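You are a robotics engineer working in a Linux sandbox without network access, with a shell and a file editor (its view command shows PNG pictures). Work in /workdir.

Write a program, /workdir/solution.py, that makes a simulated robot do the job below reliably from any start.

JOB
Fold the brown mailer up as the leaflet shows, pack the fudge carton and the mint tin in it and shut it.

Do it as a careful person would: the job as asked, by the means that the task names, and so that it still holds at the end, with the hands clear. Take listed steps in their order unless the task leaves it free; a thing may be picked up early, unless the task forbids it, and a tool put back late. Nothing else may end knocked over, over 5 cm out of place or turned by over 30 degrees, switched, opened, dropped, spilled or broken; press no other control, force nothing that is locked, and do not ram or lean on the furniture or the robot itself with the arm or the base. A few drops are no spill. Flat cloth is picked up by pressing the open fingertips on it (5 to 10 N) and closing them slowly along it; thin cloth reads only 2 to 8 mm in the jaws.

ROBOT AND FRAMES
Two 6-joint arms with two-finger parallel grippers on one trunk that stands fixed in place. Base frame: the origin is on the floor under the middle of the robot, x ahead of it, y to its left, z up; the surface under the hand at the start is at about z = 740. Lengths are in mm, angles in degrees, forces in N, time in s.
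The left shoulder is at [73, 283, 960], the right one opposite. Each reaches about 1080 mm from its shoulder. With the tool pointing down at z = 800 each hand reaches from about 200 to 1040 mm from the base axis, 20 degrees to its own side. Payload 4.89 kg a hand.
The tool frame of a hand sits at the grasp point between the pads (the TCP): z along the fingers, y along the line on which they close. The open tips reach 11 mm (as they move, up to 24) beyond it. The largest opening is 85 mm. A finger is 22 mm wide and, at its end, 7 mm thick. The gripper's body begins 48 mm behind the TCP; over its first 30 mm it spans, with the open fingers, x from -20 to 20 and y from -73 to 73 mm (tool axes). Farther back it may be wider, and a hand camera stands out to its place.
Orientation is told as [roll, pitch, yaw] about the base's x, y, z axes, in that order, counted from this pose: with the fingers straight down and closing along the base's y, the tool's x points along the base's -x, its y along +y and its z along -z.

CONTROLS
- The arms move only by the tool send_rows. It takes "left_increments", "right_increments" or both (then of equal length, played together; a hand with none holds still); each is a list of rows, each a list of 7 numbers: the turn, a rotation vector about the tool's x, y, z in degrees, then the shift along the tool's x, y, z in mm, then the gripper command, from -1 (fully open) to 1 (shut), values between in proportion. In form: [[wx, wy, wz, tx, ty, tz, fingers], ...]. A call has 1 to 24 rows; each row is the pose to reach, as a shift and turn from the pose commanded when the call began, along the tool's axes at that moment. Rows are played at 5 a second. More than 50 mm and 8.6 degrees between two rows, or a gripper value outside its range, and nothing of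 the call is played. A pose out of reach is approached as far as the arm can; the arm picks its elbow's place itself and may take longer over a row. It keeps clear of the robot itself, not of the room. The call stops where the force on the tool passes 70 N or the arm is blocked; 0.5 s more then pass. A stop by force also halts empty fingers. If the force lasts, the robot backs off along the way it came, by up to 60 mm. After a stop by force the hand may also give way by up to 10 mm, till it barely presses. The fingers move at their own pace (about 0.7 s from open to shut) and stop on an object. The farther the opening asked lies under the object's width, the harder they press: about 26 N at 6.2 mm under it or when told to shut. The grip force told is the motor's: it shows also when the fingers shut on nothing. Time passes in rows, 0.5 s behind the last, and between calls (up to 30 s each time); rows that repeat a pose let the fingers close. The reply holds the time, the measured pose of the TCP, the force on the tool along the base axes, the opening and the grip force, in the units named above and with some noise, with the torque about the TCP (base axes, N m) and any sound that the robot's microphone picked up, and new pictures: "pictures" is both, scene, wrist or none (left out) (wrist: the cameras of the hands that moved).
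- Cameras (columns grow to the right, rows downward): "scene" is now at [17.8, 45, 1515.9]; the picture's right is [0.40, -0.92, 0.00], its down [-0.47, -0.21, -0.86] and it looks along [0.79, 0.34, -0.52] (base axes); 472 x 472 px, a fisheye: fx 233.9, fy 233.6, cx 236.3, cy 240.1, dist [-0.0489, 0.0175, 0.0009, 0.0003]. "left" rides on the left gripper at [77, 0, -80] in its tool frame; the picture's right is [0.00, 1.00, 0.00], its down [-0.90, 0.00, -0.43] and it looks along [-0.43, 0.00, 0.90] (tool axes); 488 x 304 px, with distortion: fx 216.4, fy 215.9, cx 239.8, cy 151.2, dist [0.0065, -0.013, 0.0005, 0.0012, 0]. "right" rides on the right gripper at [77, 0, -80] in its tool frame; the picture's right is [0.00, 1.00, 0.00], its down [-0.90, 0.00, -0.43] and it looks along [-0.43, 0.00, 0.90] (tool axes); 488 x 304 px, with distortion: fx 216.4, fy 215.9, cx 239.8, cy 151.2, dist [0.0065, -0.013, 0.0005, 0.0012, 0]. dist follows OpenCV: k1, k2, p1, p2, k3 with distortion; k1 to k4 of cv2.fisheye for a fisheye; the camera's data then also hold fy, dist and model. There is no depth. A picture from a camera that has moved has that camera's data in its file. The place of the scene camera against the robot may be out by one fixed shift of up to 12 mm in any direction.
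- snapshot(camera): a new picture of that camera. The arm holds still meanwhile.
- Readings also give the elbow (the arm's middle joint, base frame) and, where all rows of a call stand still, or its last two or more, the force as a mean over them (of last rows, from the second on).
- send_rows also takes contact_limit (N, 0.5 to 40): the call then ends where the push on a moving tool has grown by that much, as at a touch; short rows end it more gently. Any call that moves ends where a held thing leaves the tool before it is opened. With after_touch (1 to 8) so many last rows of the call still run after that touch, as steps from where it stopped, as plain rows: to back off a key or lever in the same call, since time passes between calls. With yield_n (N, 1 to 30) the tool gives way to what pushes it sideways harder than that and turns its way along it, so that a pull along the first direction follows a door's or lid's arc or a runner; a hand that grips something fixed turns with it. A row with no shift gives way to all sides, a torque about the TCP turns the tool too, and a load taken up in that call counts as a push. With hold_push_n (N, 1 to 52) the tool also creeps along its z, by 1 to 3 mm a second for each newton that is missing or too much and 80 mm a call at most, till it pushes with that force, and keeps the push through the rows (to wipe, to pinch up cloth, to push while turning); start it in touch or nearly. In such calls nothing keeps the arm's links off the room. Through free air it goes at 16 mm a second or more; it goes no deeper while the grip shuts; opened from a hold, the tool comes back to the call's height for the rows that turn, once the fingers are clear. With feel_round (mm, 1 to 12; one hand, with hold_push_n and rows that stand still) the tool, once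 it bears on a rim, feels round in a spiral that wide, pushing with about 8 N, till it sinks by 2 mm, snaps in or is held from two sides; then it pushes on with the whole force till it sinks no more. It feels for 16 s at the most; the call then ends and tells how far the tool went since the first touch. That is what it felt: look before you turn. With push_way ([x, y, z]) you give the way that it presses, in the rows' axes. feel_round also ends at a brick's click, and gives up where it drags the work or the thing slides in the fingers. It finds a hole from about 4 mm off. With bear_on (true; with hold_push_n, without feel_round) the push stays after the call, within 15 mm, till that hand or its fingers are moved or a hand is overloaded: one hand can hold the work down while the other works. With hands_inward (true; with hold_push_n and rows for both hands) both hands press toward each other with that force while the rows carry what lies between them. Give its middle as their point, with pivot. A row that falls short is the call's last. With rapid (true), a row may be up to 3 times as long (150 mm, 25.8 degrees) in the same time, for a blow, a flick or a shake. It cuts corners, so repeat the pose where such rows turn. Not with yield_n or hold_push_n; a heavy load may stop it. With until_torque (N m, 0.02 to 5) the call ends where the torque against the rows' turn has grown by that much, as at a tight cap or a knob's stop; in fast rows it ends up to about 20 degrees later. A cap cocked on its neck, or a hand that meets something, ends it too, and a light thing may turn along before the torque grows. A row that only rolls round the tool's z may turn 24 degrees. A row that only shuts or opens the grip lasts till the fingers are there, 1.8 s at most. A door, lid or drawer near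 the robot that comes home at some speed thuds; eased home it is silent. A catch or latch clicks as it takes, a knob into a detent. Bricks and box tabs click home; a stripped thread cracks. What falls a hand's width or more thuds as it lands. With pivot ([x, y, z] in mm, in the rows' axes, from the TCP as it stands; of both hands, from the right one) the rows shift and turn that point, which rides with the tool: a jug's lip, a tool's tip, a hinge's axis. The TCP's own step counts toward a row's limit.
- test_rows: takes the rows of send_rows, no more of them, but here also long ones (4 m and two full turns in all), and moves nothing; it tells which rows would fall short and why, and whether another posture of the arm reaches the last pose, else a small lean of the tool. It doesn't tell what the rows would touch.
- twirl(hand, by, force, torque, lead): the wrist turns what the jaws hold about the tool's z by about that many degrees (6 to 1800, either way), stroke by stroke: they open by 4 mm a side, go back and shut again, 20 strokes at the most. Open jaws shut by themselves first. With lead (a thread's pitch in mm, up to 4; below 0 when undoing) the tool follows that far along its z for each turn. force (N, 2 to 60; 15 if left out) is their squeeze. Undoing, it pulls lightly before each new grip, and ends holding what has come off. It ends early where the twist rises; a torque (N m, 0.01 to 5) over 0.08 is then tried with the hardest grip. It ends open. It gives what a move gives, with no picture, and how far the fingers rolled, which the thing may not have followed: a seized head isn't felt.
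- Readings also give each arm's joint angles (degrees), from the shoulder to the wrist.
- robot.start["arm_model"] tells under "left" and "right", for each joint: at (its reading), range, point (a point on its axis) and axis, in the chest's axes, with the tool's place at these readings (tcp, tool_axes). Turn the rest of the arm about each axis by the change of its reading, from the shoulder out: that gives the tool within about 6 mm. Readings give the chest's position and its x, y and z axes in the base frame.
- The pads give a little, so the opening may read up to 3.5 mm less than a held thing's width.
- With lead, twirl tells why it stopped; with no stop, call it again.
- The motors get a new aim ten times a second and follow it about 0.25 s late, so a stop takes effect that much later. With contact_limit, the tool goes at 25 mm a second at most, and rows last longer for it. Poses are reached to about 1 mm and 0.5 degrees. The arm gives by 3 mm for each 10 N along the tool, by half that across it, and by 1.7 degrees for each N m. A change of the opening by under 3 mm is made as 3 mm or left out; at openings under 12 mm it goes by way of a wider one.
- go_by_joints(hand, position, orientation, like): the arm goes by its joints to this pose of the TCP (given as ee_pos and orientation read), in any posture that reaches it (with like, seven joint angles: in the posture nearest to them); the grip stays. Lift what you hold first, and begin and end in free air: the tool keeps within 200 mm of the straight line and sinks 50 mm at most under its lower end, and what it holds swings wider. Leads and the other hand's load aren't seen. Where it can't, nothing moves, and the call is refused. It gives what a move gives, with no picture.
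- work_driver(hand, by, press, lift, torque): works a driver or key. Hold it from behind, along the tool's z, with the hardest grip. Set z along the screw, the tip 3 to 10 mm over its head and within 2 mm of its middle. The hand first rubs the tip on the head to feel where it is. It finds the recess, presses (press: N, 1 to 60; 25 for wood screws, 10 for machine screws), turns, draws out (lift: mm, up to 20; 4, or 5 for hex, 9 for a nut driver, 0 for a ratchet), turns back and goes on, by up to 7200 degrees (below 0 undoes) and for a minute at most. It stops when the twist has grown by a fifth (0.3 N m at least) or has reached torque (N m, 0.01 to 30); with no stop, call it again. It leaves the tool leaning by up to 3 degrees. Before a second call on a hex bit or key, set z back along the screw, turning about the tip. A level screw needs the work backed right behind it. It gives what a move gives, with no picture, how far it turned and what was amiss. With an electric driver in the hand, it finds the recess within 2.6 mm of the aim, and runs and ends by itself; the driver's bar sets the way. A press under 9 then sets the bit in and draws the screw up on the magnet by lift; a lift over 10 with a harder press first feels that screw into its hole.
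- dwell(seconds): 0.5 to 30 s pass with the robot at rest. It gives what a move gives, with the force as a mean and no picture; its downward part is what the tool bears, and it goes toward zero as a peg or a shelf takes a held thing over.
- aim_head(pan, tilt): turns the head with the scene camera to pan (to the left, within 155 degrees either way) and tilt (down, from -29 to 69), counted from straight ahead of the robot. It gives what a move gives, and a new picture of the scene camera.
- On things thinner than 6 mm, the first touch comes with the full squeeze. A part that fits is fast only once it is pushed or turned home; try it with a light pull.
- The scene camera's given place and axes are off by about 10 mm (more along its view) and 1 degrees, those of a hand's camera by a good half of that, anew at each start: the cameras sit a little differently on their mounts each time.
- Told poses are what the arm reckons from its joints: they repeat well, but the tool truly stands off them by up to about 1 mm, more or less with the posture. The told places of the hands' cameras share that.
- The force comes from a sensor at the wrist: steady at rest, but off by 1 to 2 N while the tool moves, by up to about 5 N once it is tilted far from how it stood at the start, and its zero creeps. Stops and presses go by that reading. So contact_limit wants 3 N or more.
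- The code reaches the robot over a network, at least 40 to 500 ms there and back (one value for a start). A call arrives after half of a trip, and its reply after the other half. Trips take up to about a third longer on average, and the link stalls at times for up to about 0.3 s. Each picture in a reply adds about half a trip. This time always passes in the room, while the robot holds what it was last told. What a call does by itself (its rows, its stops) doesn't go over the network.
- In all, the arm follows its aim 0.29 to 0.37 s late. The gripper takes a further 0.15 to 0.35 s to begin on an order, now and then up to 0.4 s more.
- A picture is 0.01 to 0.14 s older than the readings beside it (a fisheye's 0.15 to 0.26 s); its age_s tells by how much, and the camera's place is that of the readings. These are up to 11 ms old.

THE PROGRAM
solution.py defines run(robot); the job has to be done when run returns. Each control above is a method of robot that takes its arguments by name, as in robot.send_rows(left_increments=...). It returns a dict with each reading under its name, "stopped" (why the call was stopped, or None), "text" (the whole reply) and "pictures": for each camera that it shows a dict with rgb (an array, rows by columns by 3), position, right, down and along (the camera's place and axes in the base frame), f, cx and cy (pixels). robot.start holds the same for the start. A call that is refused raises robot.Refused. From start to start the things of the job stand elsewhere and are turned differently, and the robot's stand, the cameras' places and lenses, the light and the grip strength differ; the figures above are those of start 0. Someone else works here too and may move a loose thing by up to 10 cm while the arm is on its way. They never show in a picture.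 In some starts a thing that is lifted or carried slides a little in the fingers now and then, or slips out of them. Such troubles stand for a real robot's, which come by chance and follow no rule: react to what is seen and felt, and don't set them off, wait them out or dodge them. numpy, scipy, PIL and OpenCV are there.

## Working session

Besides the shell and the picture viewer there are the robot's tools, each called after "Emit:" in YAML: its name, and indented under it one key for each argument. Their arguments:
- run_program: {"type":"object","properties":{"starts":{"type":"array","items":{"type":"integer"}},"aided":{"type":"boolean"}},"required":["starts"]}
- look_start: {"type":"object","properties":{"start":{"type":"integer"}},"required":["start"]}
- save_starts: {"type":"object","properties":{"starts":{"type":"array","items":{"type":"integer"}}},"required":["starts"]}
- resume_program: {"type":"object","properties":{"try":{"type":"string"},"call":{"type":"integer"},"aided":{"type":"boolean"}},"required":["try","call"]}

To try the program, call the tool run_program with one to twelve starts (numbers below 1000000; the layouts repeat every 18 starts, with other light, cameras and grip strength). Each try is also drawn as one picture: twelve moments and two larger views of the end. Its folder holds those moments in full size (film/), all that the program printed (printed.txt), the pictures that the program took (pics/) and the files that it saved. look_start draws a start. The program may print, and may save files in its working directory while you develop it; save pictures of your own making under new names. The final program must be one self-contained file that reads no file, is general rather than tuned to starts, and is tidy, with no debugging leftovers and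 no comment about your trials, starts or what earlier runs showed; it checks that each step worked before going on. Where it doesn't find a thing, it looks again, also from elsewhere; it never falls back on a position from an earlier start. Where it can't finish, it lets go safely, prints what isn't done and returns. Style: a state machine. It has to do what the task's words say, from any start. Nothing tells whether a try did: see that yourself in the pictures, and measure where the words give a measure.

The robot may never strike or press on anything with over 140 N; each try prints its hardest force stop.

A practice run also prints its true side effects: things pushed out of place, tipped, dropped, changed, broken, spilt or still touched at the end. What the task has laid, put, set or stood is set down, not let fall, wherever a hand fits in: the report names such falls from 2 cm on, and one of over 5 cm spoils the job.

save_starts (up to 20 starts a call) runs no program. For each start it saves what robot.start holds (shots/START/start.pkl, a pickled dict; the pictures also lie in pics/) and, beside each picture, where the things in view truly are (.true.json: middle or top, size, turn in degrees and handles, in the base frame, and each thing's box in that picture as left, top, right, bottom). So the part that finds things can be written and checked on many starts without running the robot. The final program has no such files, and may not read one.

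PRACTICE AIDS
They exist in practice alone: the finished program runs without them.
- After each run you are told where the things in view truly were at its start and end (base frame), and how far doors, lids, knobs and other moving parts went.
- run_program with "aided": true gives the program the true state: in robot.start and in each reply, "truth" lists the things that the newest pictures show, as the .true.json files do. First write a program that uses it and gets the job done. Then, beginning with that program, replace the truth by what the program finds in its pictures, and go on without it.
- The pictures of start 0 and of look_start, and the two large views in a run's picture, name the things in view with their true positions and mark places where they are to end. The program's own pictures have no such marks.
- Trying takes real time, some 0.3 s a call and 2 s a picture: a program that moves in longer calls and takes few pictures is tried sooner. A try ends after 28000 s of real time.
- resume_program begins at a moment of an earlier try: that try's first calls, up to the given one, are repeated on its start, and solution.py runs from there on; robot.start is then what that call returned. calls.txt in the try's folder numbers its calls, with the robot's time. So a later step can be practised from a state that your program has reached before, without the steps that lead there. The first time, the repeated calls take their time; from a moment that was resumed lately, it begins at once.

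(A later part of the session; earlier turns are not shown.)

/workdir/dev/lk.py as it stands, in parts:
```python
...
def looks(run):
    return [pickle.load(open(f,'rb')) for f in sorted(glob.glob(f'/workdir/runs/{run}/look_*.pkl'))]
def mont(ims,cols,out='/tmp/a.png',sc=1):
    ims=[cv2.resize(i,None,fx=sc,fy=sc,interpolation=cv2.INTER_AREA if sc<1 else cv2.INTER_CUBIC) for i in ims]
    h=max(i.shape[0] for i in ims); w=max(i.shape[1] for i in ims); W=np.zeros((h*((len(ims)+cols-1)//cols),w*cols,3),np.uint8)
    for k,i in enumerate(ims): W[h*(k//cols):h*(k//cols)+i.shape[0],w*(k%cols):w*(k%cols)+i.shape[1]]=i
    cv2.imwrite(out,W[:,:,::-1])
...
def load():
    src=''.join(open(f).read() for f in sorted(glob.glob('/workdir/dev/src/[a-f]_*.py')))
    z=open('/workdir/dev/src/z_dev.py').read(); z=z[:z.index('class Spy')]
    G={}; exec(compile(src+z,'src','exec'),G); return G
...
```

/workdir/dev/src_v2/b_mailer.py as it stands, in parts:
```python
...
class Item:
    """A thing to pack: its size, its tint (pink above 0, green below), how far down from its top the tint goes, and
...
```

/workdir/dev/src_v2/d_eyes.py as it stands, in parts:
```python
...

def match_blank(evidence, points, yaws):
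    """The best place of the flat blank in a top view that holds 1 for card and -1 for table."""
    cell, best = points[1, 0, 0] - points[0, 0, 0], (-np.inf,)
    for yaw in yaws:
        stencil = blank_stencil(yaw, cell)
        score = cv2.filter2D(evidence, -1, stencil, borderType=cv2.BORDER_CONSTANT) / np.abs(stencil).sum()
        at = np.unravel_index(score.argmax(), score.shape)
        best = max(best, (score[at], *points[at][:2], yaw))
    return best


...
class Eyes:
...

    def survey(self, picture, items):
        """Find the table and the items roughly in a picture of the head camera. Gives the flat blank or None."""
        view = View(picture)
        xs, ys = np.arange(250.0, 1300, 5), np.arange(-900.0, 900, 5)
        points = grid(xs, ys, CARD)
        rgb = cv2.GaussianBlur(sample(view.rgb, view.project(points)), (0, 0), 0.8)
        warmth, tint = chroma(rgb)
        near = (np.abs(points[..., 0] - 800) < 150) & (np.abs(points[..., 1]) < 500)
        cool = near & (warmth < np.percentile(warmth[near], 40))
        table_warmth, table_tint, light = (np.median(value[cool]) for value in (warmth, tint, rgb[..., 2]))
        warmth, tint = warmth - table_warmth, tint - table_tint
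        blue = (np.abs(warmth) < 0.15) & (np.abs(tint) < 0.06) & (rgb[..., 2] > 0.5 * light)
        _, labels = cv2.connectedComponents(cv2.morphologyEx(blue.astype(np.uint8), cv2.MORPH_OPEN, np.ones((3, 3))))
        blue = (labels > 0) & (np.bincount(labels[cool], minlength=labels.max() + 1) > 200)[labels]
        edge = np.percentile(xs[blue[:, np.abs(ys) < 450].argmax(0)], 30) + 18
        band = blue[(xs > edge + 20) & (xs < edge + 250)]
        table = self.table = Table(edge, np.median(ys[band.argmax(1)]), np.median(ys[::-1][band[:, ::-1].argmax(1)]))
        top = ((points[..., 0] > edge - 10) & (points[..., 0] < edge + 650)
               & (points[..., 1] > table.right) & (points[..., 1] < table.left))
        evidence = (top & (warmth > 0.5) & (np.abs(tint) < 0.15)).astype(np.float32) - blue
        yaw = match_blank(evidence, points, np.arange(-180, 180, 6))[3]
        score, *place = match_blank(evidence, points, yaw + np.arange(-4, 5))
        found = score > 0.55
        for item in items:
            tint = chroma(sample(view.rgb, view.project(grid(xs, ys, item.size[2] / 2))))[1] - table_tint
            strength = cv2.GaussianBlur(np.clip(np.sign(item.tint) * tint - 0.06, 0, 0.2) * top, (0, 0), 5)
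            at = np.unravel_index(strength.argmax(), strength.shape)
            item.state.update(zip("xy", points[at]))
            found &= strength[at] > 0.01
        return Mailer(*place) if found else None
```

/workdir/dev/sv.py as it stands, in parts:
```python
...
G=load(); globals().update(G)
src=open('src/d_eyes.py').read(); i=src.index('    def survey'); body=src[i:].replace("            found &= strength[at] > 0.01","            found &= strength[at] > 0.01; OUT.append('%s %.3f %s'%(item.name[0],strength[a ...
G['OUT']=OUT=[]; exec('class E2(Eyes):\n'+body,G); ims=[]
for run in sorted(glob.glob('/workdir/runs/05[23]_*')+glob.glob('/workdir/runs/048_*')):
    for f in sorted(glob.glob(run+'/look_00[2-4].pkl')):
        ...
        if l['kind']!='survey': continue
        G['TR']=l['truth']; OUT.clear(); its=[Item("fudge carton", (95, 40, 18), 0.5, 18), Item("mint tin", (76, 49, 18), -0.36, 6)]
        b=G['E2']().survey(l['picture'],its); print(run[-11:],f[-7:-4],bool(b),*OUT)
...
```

View /tmp/a.png

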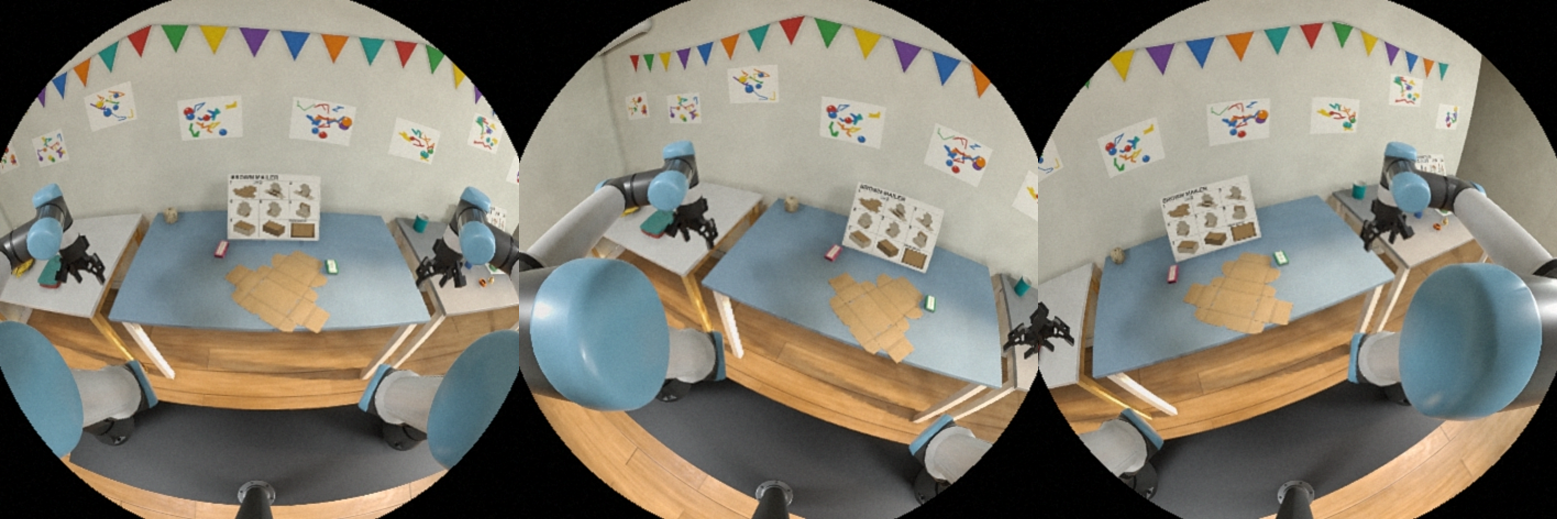

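```bash
cd /workdir/dev; cat > sv2.py <<'EOF'
from lk import *; import sys,inspect
G=load(); globals().update(G)
src=open('src/d_eyes.py').read(); i=src.index('    def survey'); body=src[i:].replace("        found = score > 0.55","        found = score > 0.55; OUT.update(locals())")
G['OUT']=OUT={}; exec('class E2(Eyes):\n'+body,G); ims=[]
for f in sys.argv[1:]:
    l=pickle.load(open('/workdir/runs/'+f+'.pkl','rb')); its=[Item("fudge carton", (95, 40, 18), 0.5, 18), Item("mint tin", (76, 49, 18), -0.36, 6)]
    b=G['E2']().survey(l['picture'],its); o=OUT; print(f,vars(o['table']),o['table_warmth'],o['table_tint'],o['light'])
    fl=lambda a:np.ascontiguousarray(a[::-1,::-1])
    g=lambda a,lo,hi:cv2.applyColorMap((np.clip((fl(a)-lo)/(hi-lo),0,1)*255).astype(np.uint8),cv2.COLORMAP_TURBO)[...,::-1]
    ims+=[fl(o['rgb']).astype(np.uint8),g(o['warmth'],-.2,.8),g(o['tint'],-.15,.15),g(o['evidence'],-1,1)]
mont(ims,4,sc=1.05)
EOF
python3 sv2.py 053_start28/look_002 053_start28/look_004 052_start20/look_002 053_start35/look_002; ls ../shots | tr '\n' ' '; ls ../runs/*/look_002.pkl | wc -l
```

```text
053_start28/look_002 {'edge': np.float64(483.0), 'doubt': 40, 'right': np.float64(55.0), 'left': np.float64(587.5)} -0.23220706 -0.041068077 143.2038
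053_start28/look_004 {'edge': np.float64(483.0), 'doubt': 40, 'right': np.float64(-650.0), 'left': np.float64(580.0)} -0.23292446 -0.041092873 141.60806
052_start20/look_002 {'edge': np.float64(583.0), 'doubt': 40, 'right': np.float64(-605.0), 'left': np.float64(640.0)} -0.17082787 -0.05031562 137.873
053_start35/look_002 {'edge': np.float64(525.0), 'doubt': 40, 'right': np.float64(-545.0), 'left': np.float64(725.0)} -0.1395464 -0.025941849 168.64064
0 1 10 11 12 13 14 15 16 17 2 3 4 5 6 7 8 9 28
```

View /tmp/a.png

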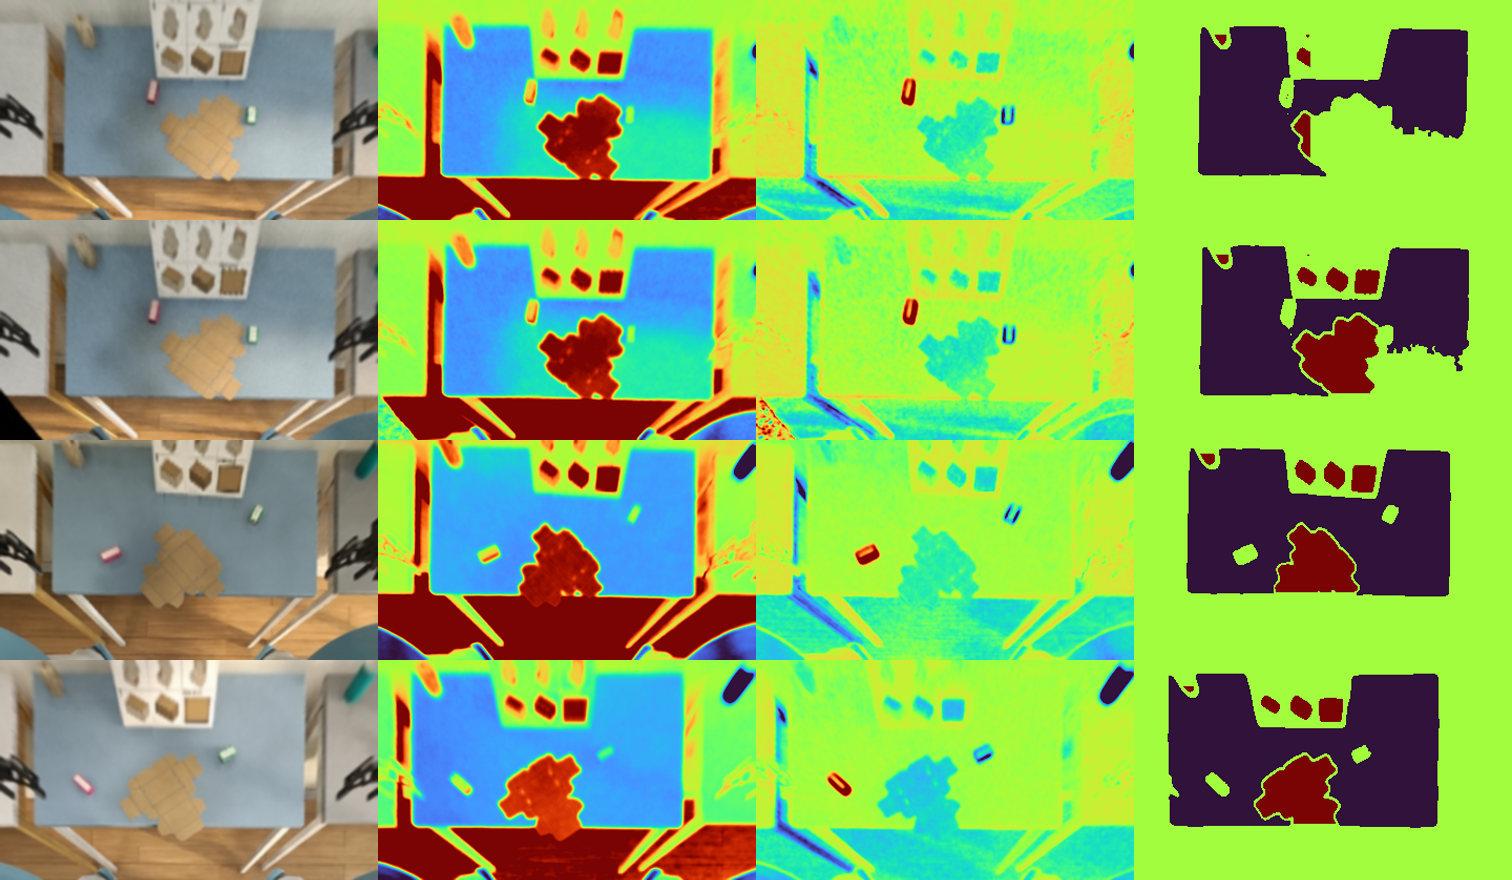

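```bash
cd /workdir/dev; wc -l src/*.py; cat bd; cat ed.py; cat src/d_eyes.py
```

```text
   83 src/a_geometry.py
  126 src/b_mailer.py
  177 src/c_hands.py
  317 src/d_eyes.py
  114 src/e_aims.py
  682 src/f_job.py
  163 src/z_dev.py
 1662 total
#!/usr/bin/env python3
"""bd [final] [key=value ...] [resume=RUN:CALL] [patch=file.py]"""
import sys,glob,base64,py_compile,pickle
src=''.join(open(f).read() for f in sorted(glob.glob('/workdir/dev/src/[a-f]_*.py')))
if 'final' in sys.argv: src=''.join(l for l in src.splitlines(True) if not l.rstrip().endswith('#DEV'))
else:
    cfg={}; extra=''
    for a in sys.argv[1:]:
        k,v=a.split('=',1)
        if k=='resume':
            r,c=v.split(':'); f=glob.glob(f'/workdir/runs/{r}*/**/state_{int(c):03d}.pkl',recursive=True)[0]
            cfg[k]=base64.b64encode(open(f,'rb').read()).decode(); print('resume',f,pickle.load(open(f,'rb'))[:2])
        elif k=='patch': extra+=open(v).read()
        else:
            try: cfg[k]=eval(v)
            except NameError: cfg[k]=v
    src+=open('/workdir/dev/src/z_dev.py').read().replace('#CONFIG',f'DEV.update({cfg!r})')+extra
open('/workdir/solution.py','w').write(src); py_compile.compile('/workdir/solution.py',doraise=True)
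class Ed:
    def __init__(s,n): s.p='/workdir/dev/src/'+{'a':'a_geometry','b':'b_mailer','c':'c_hands','d':'d_eyes','e':'e_aims','f':'f_job','z':'z_dev'}[n]+'.py'; s.s=open(s.p).read()
    def sub(s,a,b,n=1):
        assert s.s.count(a)>=1,a
        assert n!=1 or s.s.count(a)==1,('many',a)
        s.s=s.s.replace(a,b); return s
    def between(s,a,b,new):
        i=s.s.index(a); j=s.s.index(b,i); s.s=s.s[:i]+new+s.s[j:]; return s
    def __enter__(s): return s
    def __exit__(s,t,*a):
        if t is None: open(s.p,'w').write(s.s)
# ------------------------------------------------------------------------------------------------- the eyes

class View:
    """A picture and the camera that took it."""

    def __init__(self, picture, mount=None):
        self.rgb = np.asarray(picture["rgb"], np.float32)
        self.position = vec(*picture["position"])
        self.axes = turned(rotation_vector(np.column_stack([picture[name] for name in ("right", "down", "along")])))
        self.mount = mount or dict.fromkeys(range(6), 0.0)      # the camera's shift and turn against its told pose
        self.focus = vec(picture["f"], picture.get("fy", picture["f"]))
        self.centre = vec(picture["cx"], picture["cy"])
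        self.lens = np.r_[picture.get("dist", []), np.zeros(5)]
        self.fisheye = picture.get("model") == "fisheye"

    def depth(self, points):
        return (points - self.position) @ self.axes[:, 2]

    def project(self, points):
        mount = vec(*self.mount.values())
        x, y, z = np.moveaxis(((points - self.position) @ self.axes - mount[:3]) @ turned(mount[3:]), -1, 0)
        k = self.lens
        if self.fisheye:
            radius = np.hypot(x, y) + 1e-9
            angle = np.arctan2(radius, z)
            scale = angle * np.polyval([k[3], k[2], k[1], k[0], 1], angle ** 2) / radius
            u, v = x * scale, y * scale
        else:
            x, y = x / np.maximum(z, 3), y / np.maximum(z, 3)
            square = np.minimum(x * x + y * y, 2)
            scale = np.polyval([k[4], k[1], k[0], 1], square) + 2 * np.clip(k[3] * x + k[2] * y, -0.01, 0.01)
            u, v = x * scale + k[3] * square, y * scale + k[2] * square
        return np.stack([u, v], -1) * self.focus + self.centre


def sample(image, pixels):
    return cv2.remap(image, pixels.astype(np.float32), None, cv2.INTER_LINEAR)


def grid(xs, ys, height):
    return np.stack(np.broadcast_arrays(xs[:, None], ys[None, :], TABLE + height), -1)


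def chroma(rgb):
    """Warmth (red against blue) and tint (magenta against green), both free of the brightness."""
    red, green, blue = np.moveaxis(np.log(rgb + 8), -1, 0)
    return red - blue, (red + blue) / 2 - green


def blank_stencil(yaw, cell):
    """The flat blank (1) and a margin round it (-1), as a square array centred on the floor panel."""
    half = int(300 / cell)
    mask = np.zeros((2 * half + 1,) * 2, np.uint8)
    for panel in PANELS.values():
        corners = np.array(panel.outline) @ turned(Z * yaw)[:2, :2].T / cell + half
        cv2.fillConvexPoly(mask, np.round(corners[:, ::-1] * 16).astype(np.int32), 1, shift=4)
    return 2 * mask.astype(np.float32) - cv2.dilate(mask, np.ones((2 * int(16 / cell) + 1,) * 2, np.uint8))


def match_blank(evidence, points, yaws):
    """The best place of the flat blank in a top view that holds 1 for card and -1 for table."""
    cell, best = points[1, 0, 0] - points[0, 0, 0], (-np.inf,)
    for yaw in yaws:
        stencil = blank_stencil(yaw, cell)
        score = cv2.filter2D(evidence, -1, stencil, borderType=cv2.BORDER_CONSTANT) / np.abs(stencil).sum()
        at = np.unravel_index(score.argmax(), score.shape)
        best = max(best, (score[at], *points[at][:2], yaw))
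    return best


def disc(radius):
    return cv2.getStructuringElement(cv2.MORPH_ELLIPSE, (2 * radius + 1,) * 2)


def cover(view, outlines):
    """The pixels within any of these convex outlines."""
    mask = np.zeros(view.rgb.shape[:2], np.uint8)
    for pixels in outlines:
        cv2.fillConvexPoly(mask, cv2.convexHull(np.round(pixels.reshape(-1, 2) * 16).astype(np.int32)), 1, shift=4)
    return mask


class Sight:
    """What a view tells of one thing: which pixels are the thing, which are not, and a signal that rises
    where its outline is crossed outward."""

    def __init__(self, view, thing, inside, outside, signal):
        self.view, self.thing, self.inside, self.outside, self.signal = view, thing, inside, outside, signal
        self.evidence = inside.astype(np.float32) - outside

    def projected(self):
        slabs = self.thing.slabs()
        ends = np.cumsum([slab.shape[1] for slab in slabs])[:-1]
        return np.split(self.view.project(np.concatenate(slabs, 1)), ends, 1)

    def silhouette(self):
        return cover(self.view, self.projected())

    def overlap(self):
        return float((self.evidence * self.silhouette()).sum())

    def misfit(self):
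        """The pixels that contradict the model, as a share of those that bear it out."""
        mask = self.silhouette()
        _, labels = cv2.connectedComponents(cv2.morphologyEx(self.inside.astype(np.uint8), cv2.MORPH_OPEN, disc(1)))
        joined = np.isin(labels, labels[mask > 0]) & (labels > 0)
        wrong = (self.outside & (cv2.erode(mask, disc(3)) > 0)) | (joined & (cv2.dilate(mask, disc(3)) == 0))
        return (wrong.sum() + 5) / max((self.inside & (mask > 0)).sum(), 1)

    def match(self, radius):
        """Pair the model's outline with edges in the picture; gives a function that tells the gaps in pixels."""
        slabs = self.projected()
        normals = []
        for slab in slabs:
            middle = slab.mean(0)
            normal = unit((np.roll(middle, -1, 0) - middle) @ [[0, 1], [-1, 0]] + 1e-9)
            normals.append(normal * np.sign(((middle - middle.mean(0)) * normal).sum(1))[:, None])
        normals, faces = np.vstack(normals), np.concatenate(slabs, 1)
        face, index = (faces * normals).sum(2).argmax(0), np.arange(len(normals))
        steps = np.arange(-radius - 3, radius + 3.1, 0.5)
        probes = faces[face, index, None] + normals[:, None] * steps[:, None]
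        free = sample(self.silhouette().astype(np.float32), probes)[:, (steps >= 2) & (steps <= 4)].max(1) < 0.3
        signal, evidence = sample(self.signal, probes), sample(self.evidence, probes)
        rise = (signal[:, 7:-5] - signal[:, 5:-7]).clip(0)
        valid = (evidence[:, :-12] > 0.5) & (evidence[:, 12:] < -0.5)
        best = (rise * valid).argmax(1)
        weights = rise ** 2 * (np.abs(np.arange(rise.shape[1]) - best[:, None]) <= 3)
        offsets = weights @ steps[6:-6] / (weights.sum(1) + 1e-9)
        index = index[free & valid[index, best]]
        face, normals = face[index], normals[index]
        edges = (faces[face, index] * normals).sum(1) + offsets[index]
        return lambda: (np.concatenate(self.projected(), 1)[face, index] * normals).sum(1) - edges


class HandView(View):
    """A hand camera's picture, with its colours measured against the table's."""

    def __init__(self, reply, hand, mount, table):
        super().__init__(reply["pictures"][hand], mount)
        corners = table.top()
        ahead = corners[self.depth(corners) > 20]
        hands = cover(self, [self.project(part) for each in HANDS for part in hand_parts(reply, each)
                             if self.depth(part).min() > 3])
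        # The floor has the card's colour, so only pixels count that have the table behind them.
        self.usable = cover(self, [self.project(ahead)]) > cv2.dilate(hands, disc(4))
        rgb = cv2.GaussianBlur(self.rgb, (0, 0), 0.7)
        (warmth, tint), light = chroma(rgb), rgb.max(2)
        bright = self.usable & (rgb[..., 2] >= 0.5 * np.percentile(rgb[self.usable, 2], 90))
        cool = bright & (warmth <= np.percentile(warmth[bright], 10) + 0.12)
        self.warmth, self.tint = warmth - np.median(warmth[cool]), tint - np.median(tint[cool])
        self.light = light / np.median(light[cool])
        self.blue = self.usable & (np.abs(self.warmth) < 0.2) & (np.abs(self.tint) < 0.07) & (self.light > 0.25)
        self.card = self.usable & (self.warmth > 0.4) & (np.abs(self.tint) < 0.15)


def without_specks(mask, radius):
    return cv2.morphologyEx(mask.astype(np.uint8), cv2.MORPH_OPEN, disc(radius)) > 0


def distance_to(mask):
    return cv2.distanceTransform((~mask).astype(np.uint8), cv2.DIST_L2, 3)


def sight_of_mailer(view, box):
    """Card that lies nearer to paper than to the table may be a drawing on the leaflet."""
    paper = without_specks(view.usable & ~view.card & ~view.blue & (view.light > 0.7), 2)
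    card = view.card & (distance_to(without_specks(view.blue, 2)) <= distance_to(paper))
    red, _, blue = np.moveaxis(view.rgb, -1, 0)
    return Sight(view, box, card, view.blue, blue - red * blue[card].sum() / (red[card].sum() + 1))


def sight_of_item(view, item):
    """The item is the largest patch of its tint, with the label that this encloses."""
    strength = view.tint / item.tint
    tinted = cv2.morphologyEx((view.usable & (strength > 0.5)).astype(np.uint8), cv2.MORPH_CLOSE, disc(3))
    outlines = cv2.findContours(tinted, cv2.RETR_EXTERNAL, cv2.CHAIN_APPROX_SIMPLE)[0]
    patch = cover(view, sorted(outlines, key=cv2.contourArea)[-1:]) > 0
    return Sight(view, item, patch, view.usable & ~patch, -strength.clip(0, 1))


# Something to be fitted: a dict, a key in it, the change that moves the outline by about a millimetre, and how
# firmly the former value is believed.
Unknown = namedtuple("Unknown", "values key scale belief")


def unknowns_of(thing, keys, belief=1.0):
    return [Unknown(thing.state, key, 0.4 if key == "yaw" else 1.0, belief if key in PLACE else 0.05) for key in keys]


def values_of(unknowns):
    return vec(*(unknown.values[unknown.key] / unknown.scale for unknown in unknowns))


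def nudge(unknown, amount):
    unknown.values[unknown.key] += amount * unknown.scale


def climb(sights, unknowns, steps):
    """Coarse search: change one unknown at a time while the overlap grows."""
    def merit():
        return sum(sight.overlap() for sight in sights) - 4 * np.abs(values_of(unknowns) - start).sum()

    start = values_of(unknowns)
    best = merit()
    for step in steps:
        for _ in range(8):
            before = best
            for unknown in unknowns:
                for amount in (step, -step):
                    nudge(unknown, amount)
                    score = merit()
                    if score > best:
                        best = score
                        break
                    nudge(unknown, -amount)
            if best == before:
                break


def refine(sights, unknowns, radii):
    """Fine fit: least squares on the gaps between outline and edges. Gives the number of edges that fit."""
    start, beliefs = values_of(unknowns), np.diag([unknown.belief for unknown in unknowns])
    for radius in radii:
        matches = [sight.match(radius) for sight in sights]
        gaps, slopes = np.concatenate([match() for match in matches]), []
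        for unknown in unknowns:
            nudge(unknown, 0.1)
            slopes.append((np.concatenate([match() for match in matches]) - gaps) / 0.1)
            nudge(unknown, -0.1)
        weighted = np.array(slopes) / (1 + (3 * gaps / radius) ** 2)
        pull = weighted @ gaps + beliefs @ (values_of(unknowns) - start)
        for unknown, amount in zip(unknowns, np.linalg.solve(weighted @ np.array(slopes).T + beliefs, -pull)):
            nudge(unknown, np.clip(amount, -8, 8))
    return (np.abs(gaps) < 1.5).sum()


class Eyes:
    def __init__(self):
        self.table = None
        self.mounts = {hand: dict.fromkeys(range(6), 0.0) for hand in HANDS}

    def view(self, reply, hand):
        return HandView(reply, hand, self.mounts[hand], self.table)

    def calibrate(self, views, box):
        """Fit the cameras' mounts together with the flat blank's place."""
        sights, place = [sight_of_mailer(view, box) for view in views], unknowns_of(box, PLACE)
        climb(sights, place, (16, 6))
        mounts = [Unknown(mount, key, 1.0 if key < 3 else 0.2, 0.05) for mount in self.mounts.values() for key in mount]
        edges = refine(sights, place + mounts, (12, 10, 8, 6, 4, 3, 2, 2, 2))
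        return edges > 80 * len(views) and max(sight.misfit() for sight in sights) < 0.1

    def fit_mailer(self, views, box, free, otherwise=(), tolerance=0.02):
        """Fit these parts of the mailer's state, starting from the belief or from what it may be otherwise.
        False, with the state kept, if the views don't bear it out."""
        sights, before = [sight_of_mailer(view, box) for view in views], dict(box.state)
        creases, place = [key for key in free if key not in PLACE], [key for key in free if key in PLACE]
        best, least = None, tolerance
        self.edges, self.sights, self.misfit = 0, sights, 9  #DEV
        for searched in ([], creases, place):
            for guess in ({}, *otherwise):
                if least > 0.006:
                    box.state.update({**before, **guess})
                    climb(sights, unknowns_of(box, searched), (24, 10, 4))
                    edges = refine(sights, unknowns_of(box, free), (14, 10, 8, 6, 4, 3, 2, 2))
                    misfit = max(sight.misfit() for sight in sights)
                    if misfit < self.misfit: self.edges, self.misfit = edges, misfit  #DEV
                    if edges > 50 and misfit < least:
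                        best, least = dict(box.state), misfit
        box.state.update(best or before)
        return best is not None

    def fit_item(self, view, item):
        """Find an item near its believed place. True if its outline fits; if not, its place is only rough."""
        sight = sight_of_item(view, item)
        points = grid(*(item.state[key] + np.arange(-300.0, 300, 2) for key in "xy"), item.foot + item.size[2] - item.band / 2)
        patch = (sample(sight.evidence, view.project(points)) > 0) & (view.depth(points) > 20)
        if patch.sum() < 100:
            return False
        middle, (length, width), yaw = cv2.minAreaRect(points[patch, :2].astype(np.float32))
        item.state.update(x=middle[0], y=middle[1], yaw=yaw + 90 * (length < width))
        edges = refine([sight], unknowns_of(item, PLACE, 0.05), (12, 8, 6, 4, 3, 3))
        self.edges, self.sights, self.misfit = edges, [sight], sight.misfit()  #DEV
        return sight.misfit() < 0.15

    def survey(self, picture, items):
        """Find the table and the items roughly in a picture of the head camera. Gives the flat blank or None."""
        view = View(picture)
        xs, ys = np.arange(250.0, 1300, 5), np.arange(-900.0, 900, 5)
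        points = grid(xs, ys, CARD)
        rgb = cv2.GaussianBlur(sample(view.rgb, view.project(points)), (0, 0), 0.8)
        warmth, tint = chroma(rgb)
        near = (np.abs(points[..., 0] - 800) < 150) & (np.abs(points[..., 1]) < 500)
        cool = near & (warmth < np.percentile(warmth[near], 40))
        table_warmth, table_tint, light = (np.median(value[cool]) for value in (warmth, tint, rgb[..., 2]))
        warmth, tint = warmth - table_warmth, tint - table_tint
        blue = (np.abs(warmth) < 0.15) & (np.abs(tint) < 0.06) & (rgb[..., 2] > 0.5 * light)
        _, labels = cv2.connectedComponents(cv2.morphologyEx(blue.astype(np.uint8), cv2.MORPH_OPEN, np.ones((3, 3))))
        blue = (labels > 0) & (np.bincount(labels[cool], minlength=labels.max() + 1) > 200)[labels]
        edge = np.percentile(xs[blue[:, np.abs(ys) < 450].argmax(0)], 30) + 18
        band = blue[(xs > edge + 20) & (xs < edge + 250)]
        table = self.table = Table(edge, np.median(ys[band.argmax(1)]), np.median(ys[::-1][band[:, ::-1].argmax(1)]))
        top = ((points[..., 0] > edge - 10) & (points[..., 0] < edge + 650)
               & (points[..., 1] > table.right) & (points[..., 1] < table.left))
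        evidence = (top & (warmth > 0.5) & (np.abs(tint) < 0.15)).astype(np.float32) - blue
        yaw = match_blank(evidence, points, np.arange(-180, 180, 6))[3]
        score, *place = match_blank(evidence, points, yaw + np.arange(-4, 5))
        found = score > 0.55
        for item in items:
            tint = chroma(sample(view.rgb, view.project(grid(xs, ys, item.size[2] / 2))))[1] - table_tint
            strength = cv2.GaussianBlur(np.clip(np.sign(item.tint) * tint - 0.06, 0, 0.2) * top, (0, 0), 5)
            at = np.unravel_index(strength.argmax(), strength.shape)
            item.state.update(zip("xy", points[at]))
            found &= strength[at] > 0.01
        return Mailer(*place) if found else None
```

```bash
cd /workdir/dev; cat sv.py; echo ------; cat sv2.py; ls /workdir /workdir/shots 2>/dev/null
```

```text
from lk import *; import sys,inspect
G=load(); globals().update(G)
src=open('src/d_eyes.py').read(); i=src.index('    def survey'); body=src[i:].replace("            found &= strength[at] > 0.01","            found &= strength[at] > 0.01; OUT.append('%s %.3f %s'%(item.name[0],strength[at],(points[at][:2]-TR[item.name]['centre'][:2]).round() if item.name in TR else ''))").replace("        found = score > 0.55","        found = score > 0.55; OUT.append('score %.2f'%score)")
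G['OUT']=OUT=[]; exec('class E2(Eyes):\n'+body,G); ims=[]
for run in sorted(glob.glob('/workdir/runs/05[23]_*')+glob.glob('/workdir/runs/048_*')):
    for f in sorted(glob.glob(run+'/look_00[2-4].pkl')):
        l=pickle.load(open(f,'rb'))
        if l['kind']!='survey': continue
        G['TR']=l['truth']; OUT.clear(); its=[Item("fudge carton", (95, 40, 18), 0.5, 18), Item("mint tin", (76, 49, 18), -0.36, 6)]
        b=G['E2']().survey(l['picture'],its); print(run[-11:],f[-7:-4],bool(b),*OUT)
        if '28' in run[-2:]: ims.append(np.array(l['picture']['rgb'],np.uint8))
mont(ims,3,sc=1.1)
------
from lk import *; import sys,inspect
G=load(); globals().update(G)
src=open('src/d_eyes.py').read(); i=src.index('    def survey'); body=src[i:].replace("        found = score > 0.55","        found = score > 0.55; OUT.update(locals())")
G['OUT']=OUT={}; exec('class E2(Eyes):\n'+body,G); ims=[]
for f in sys.argv[1:]:
    l=pickle.load(open('/workdir/runs/'+f+'.pkl','rb')); its=[Item("fudge carton", (95, 40, 18), 0.5, 18), Item("mint tin", (76, 49, 18), -0.36, 6)]
    b=G['E2']().survey(l['picture'],its); o=OUT; print(f,vars(o['table']),o['table_warmth'],o['table_tint'],o['light'])
    fl=lambda a:np.ascontiguousarray(a[::-1,::-1])
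    g=lambda a,lo,hi:cv2.applyColorMap((np.clip((fl(a)-lo)/(hi-lo),0,1)*255).astype(np.uint8),cv2.COLORMAP_TURBO)[...,::-1]
    ims+=[fl(o['rgb']).astype(np.uint8),g(o['warmth'],-.2,.8),g(o['tint'],-.15,.15),g(o['evidence'],-1,1)]
mont(ims,4,sc=1.05)
/workdir:
__pycache__
dev
m.png
pics
runs
shots
solution.py
start0

/workdir/shots:
0
1
10
11
12
13
14
15
16
17
2
3
4
5
6
7
8
9
```

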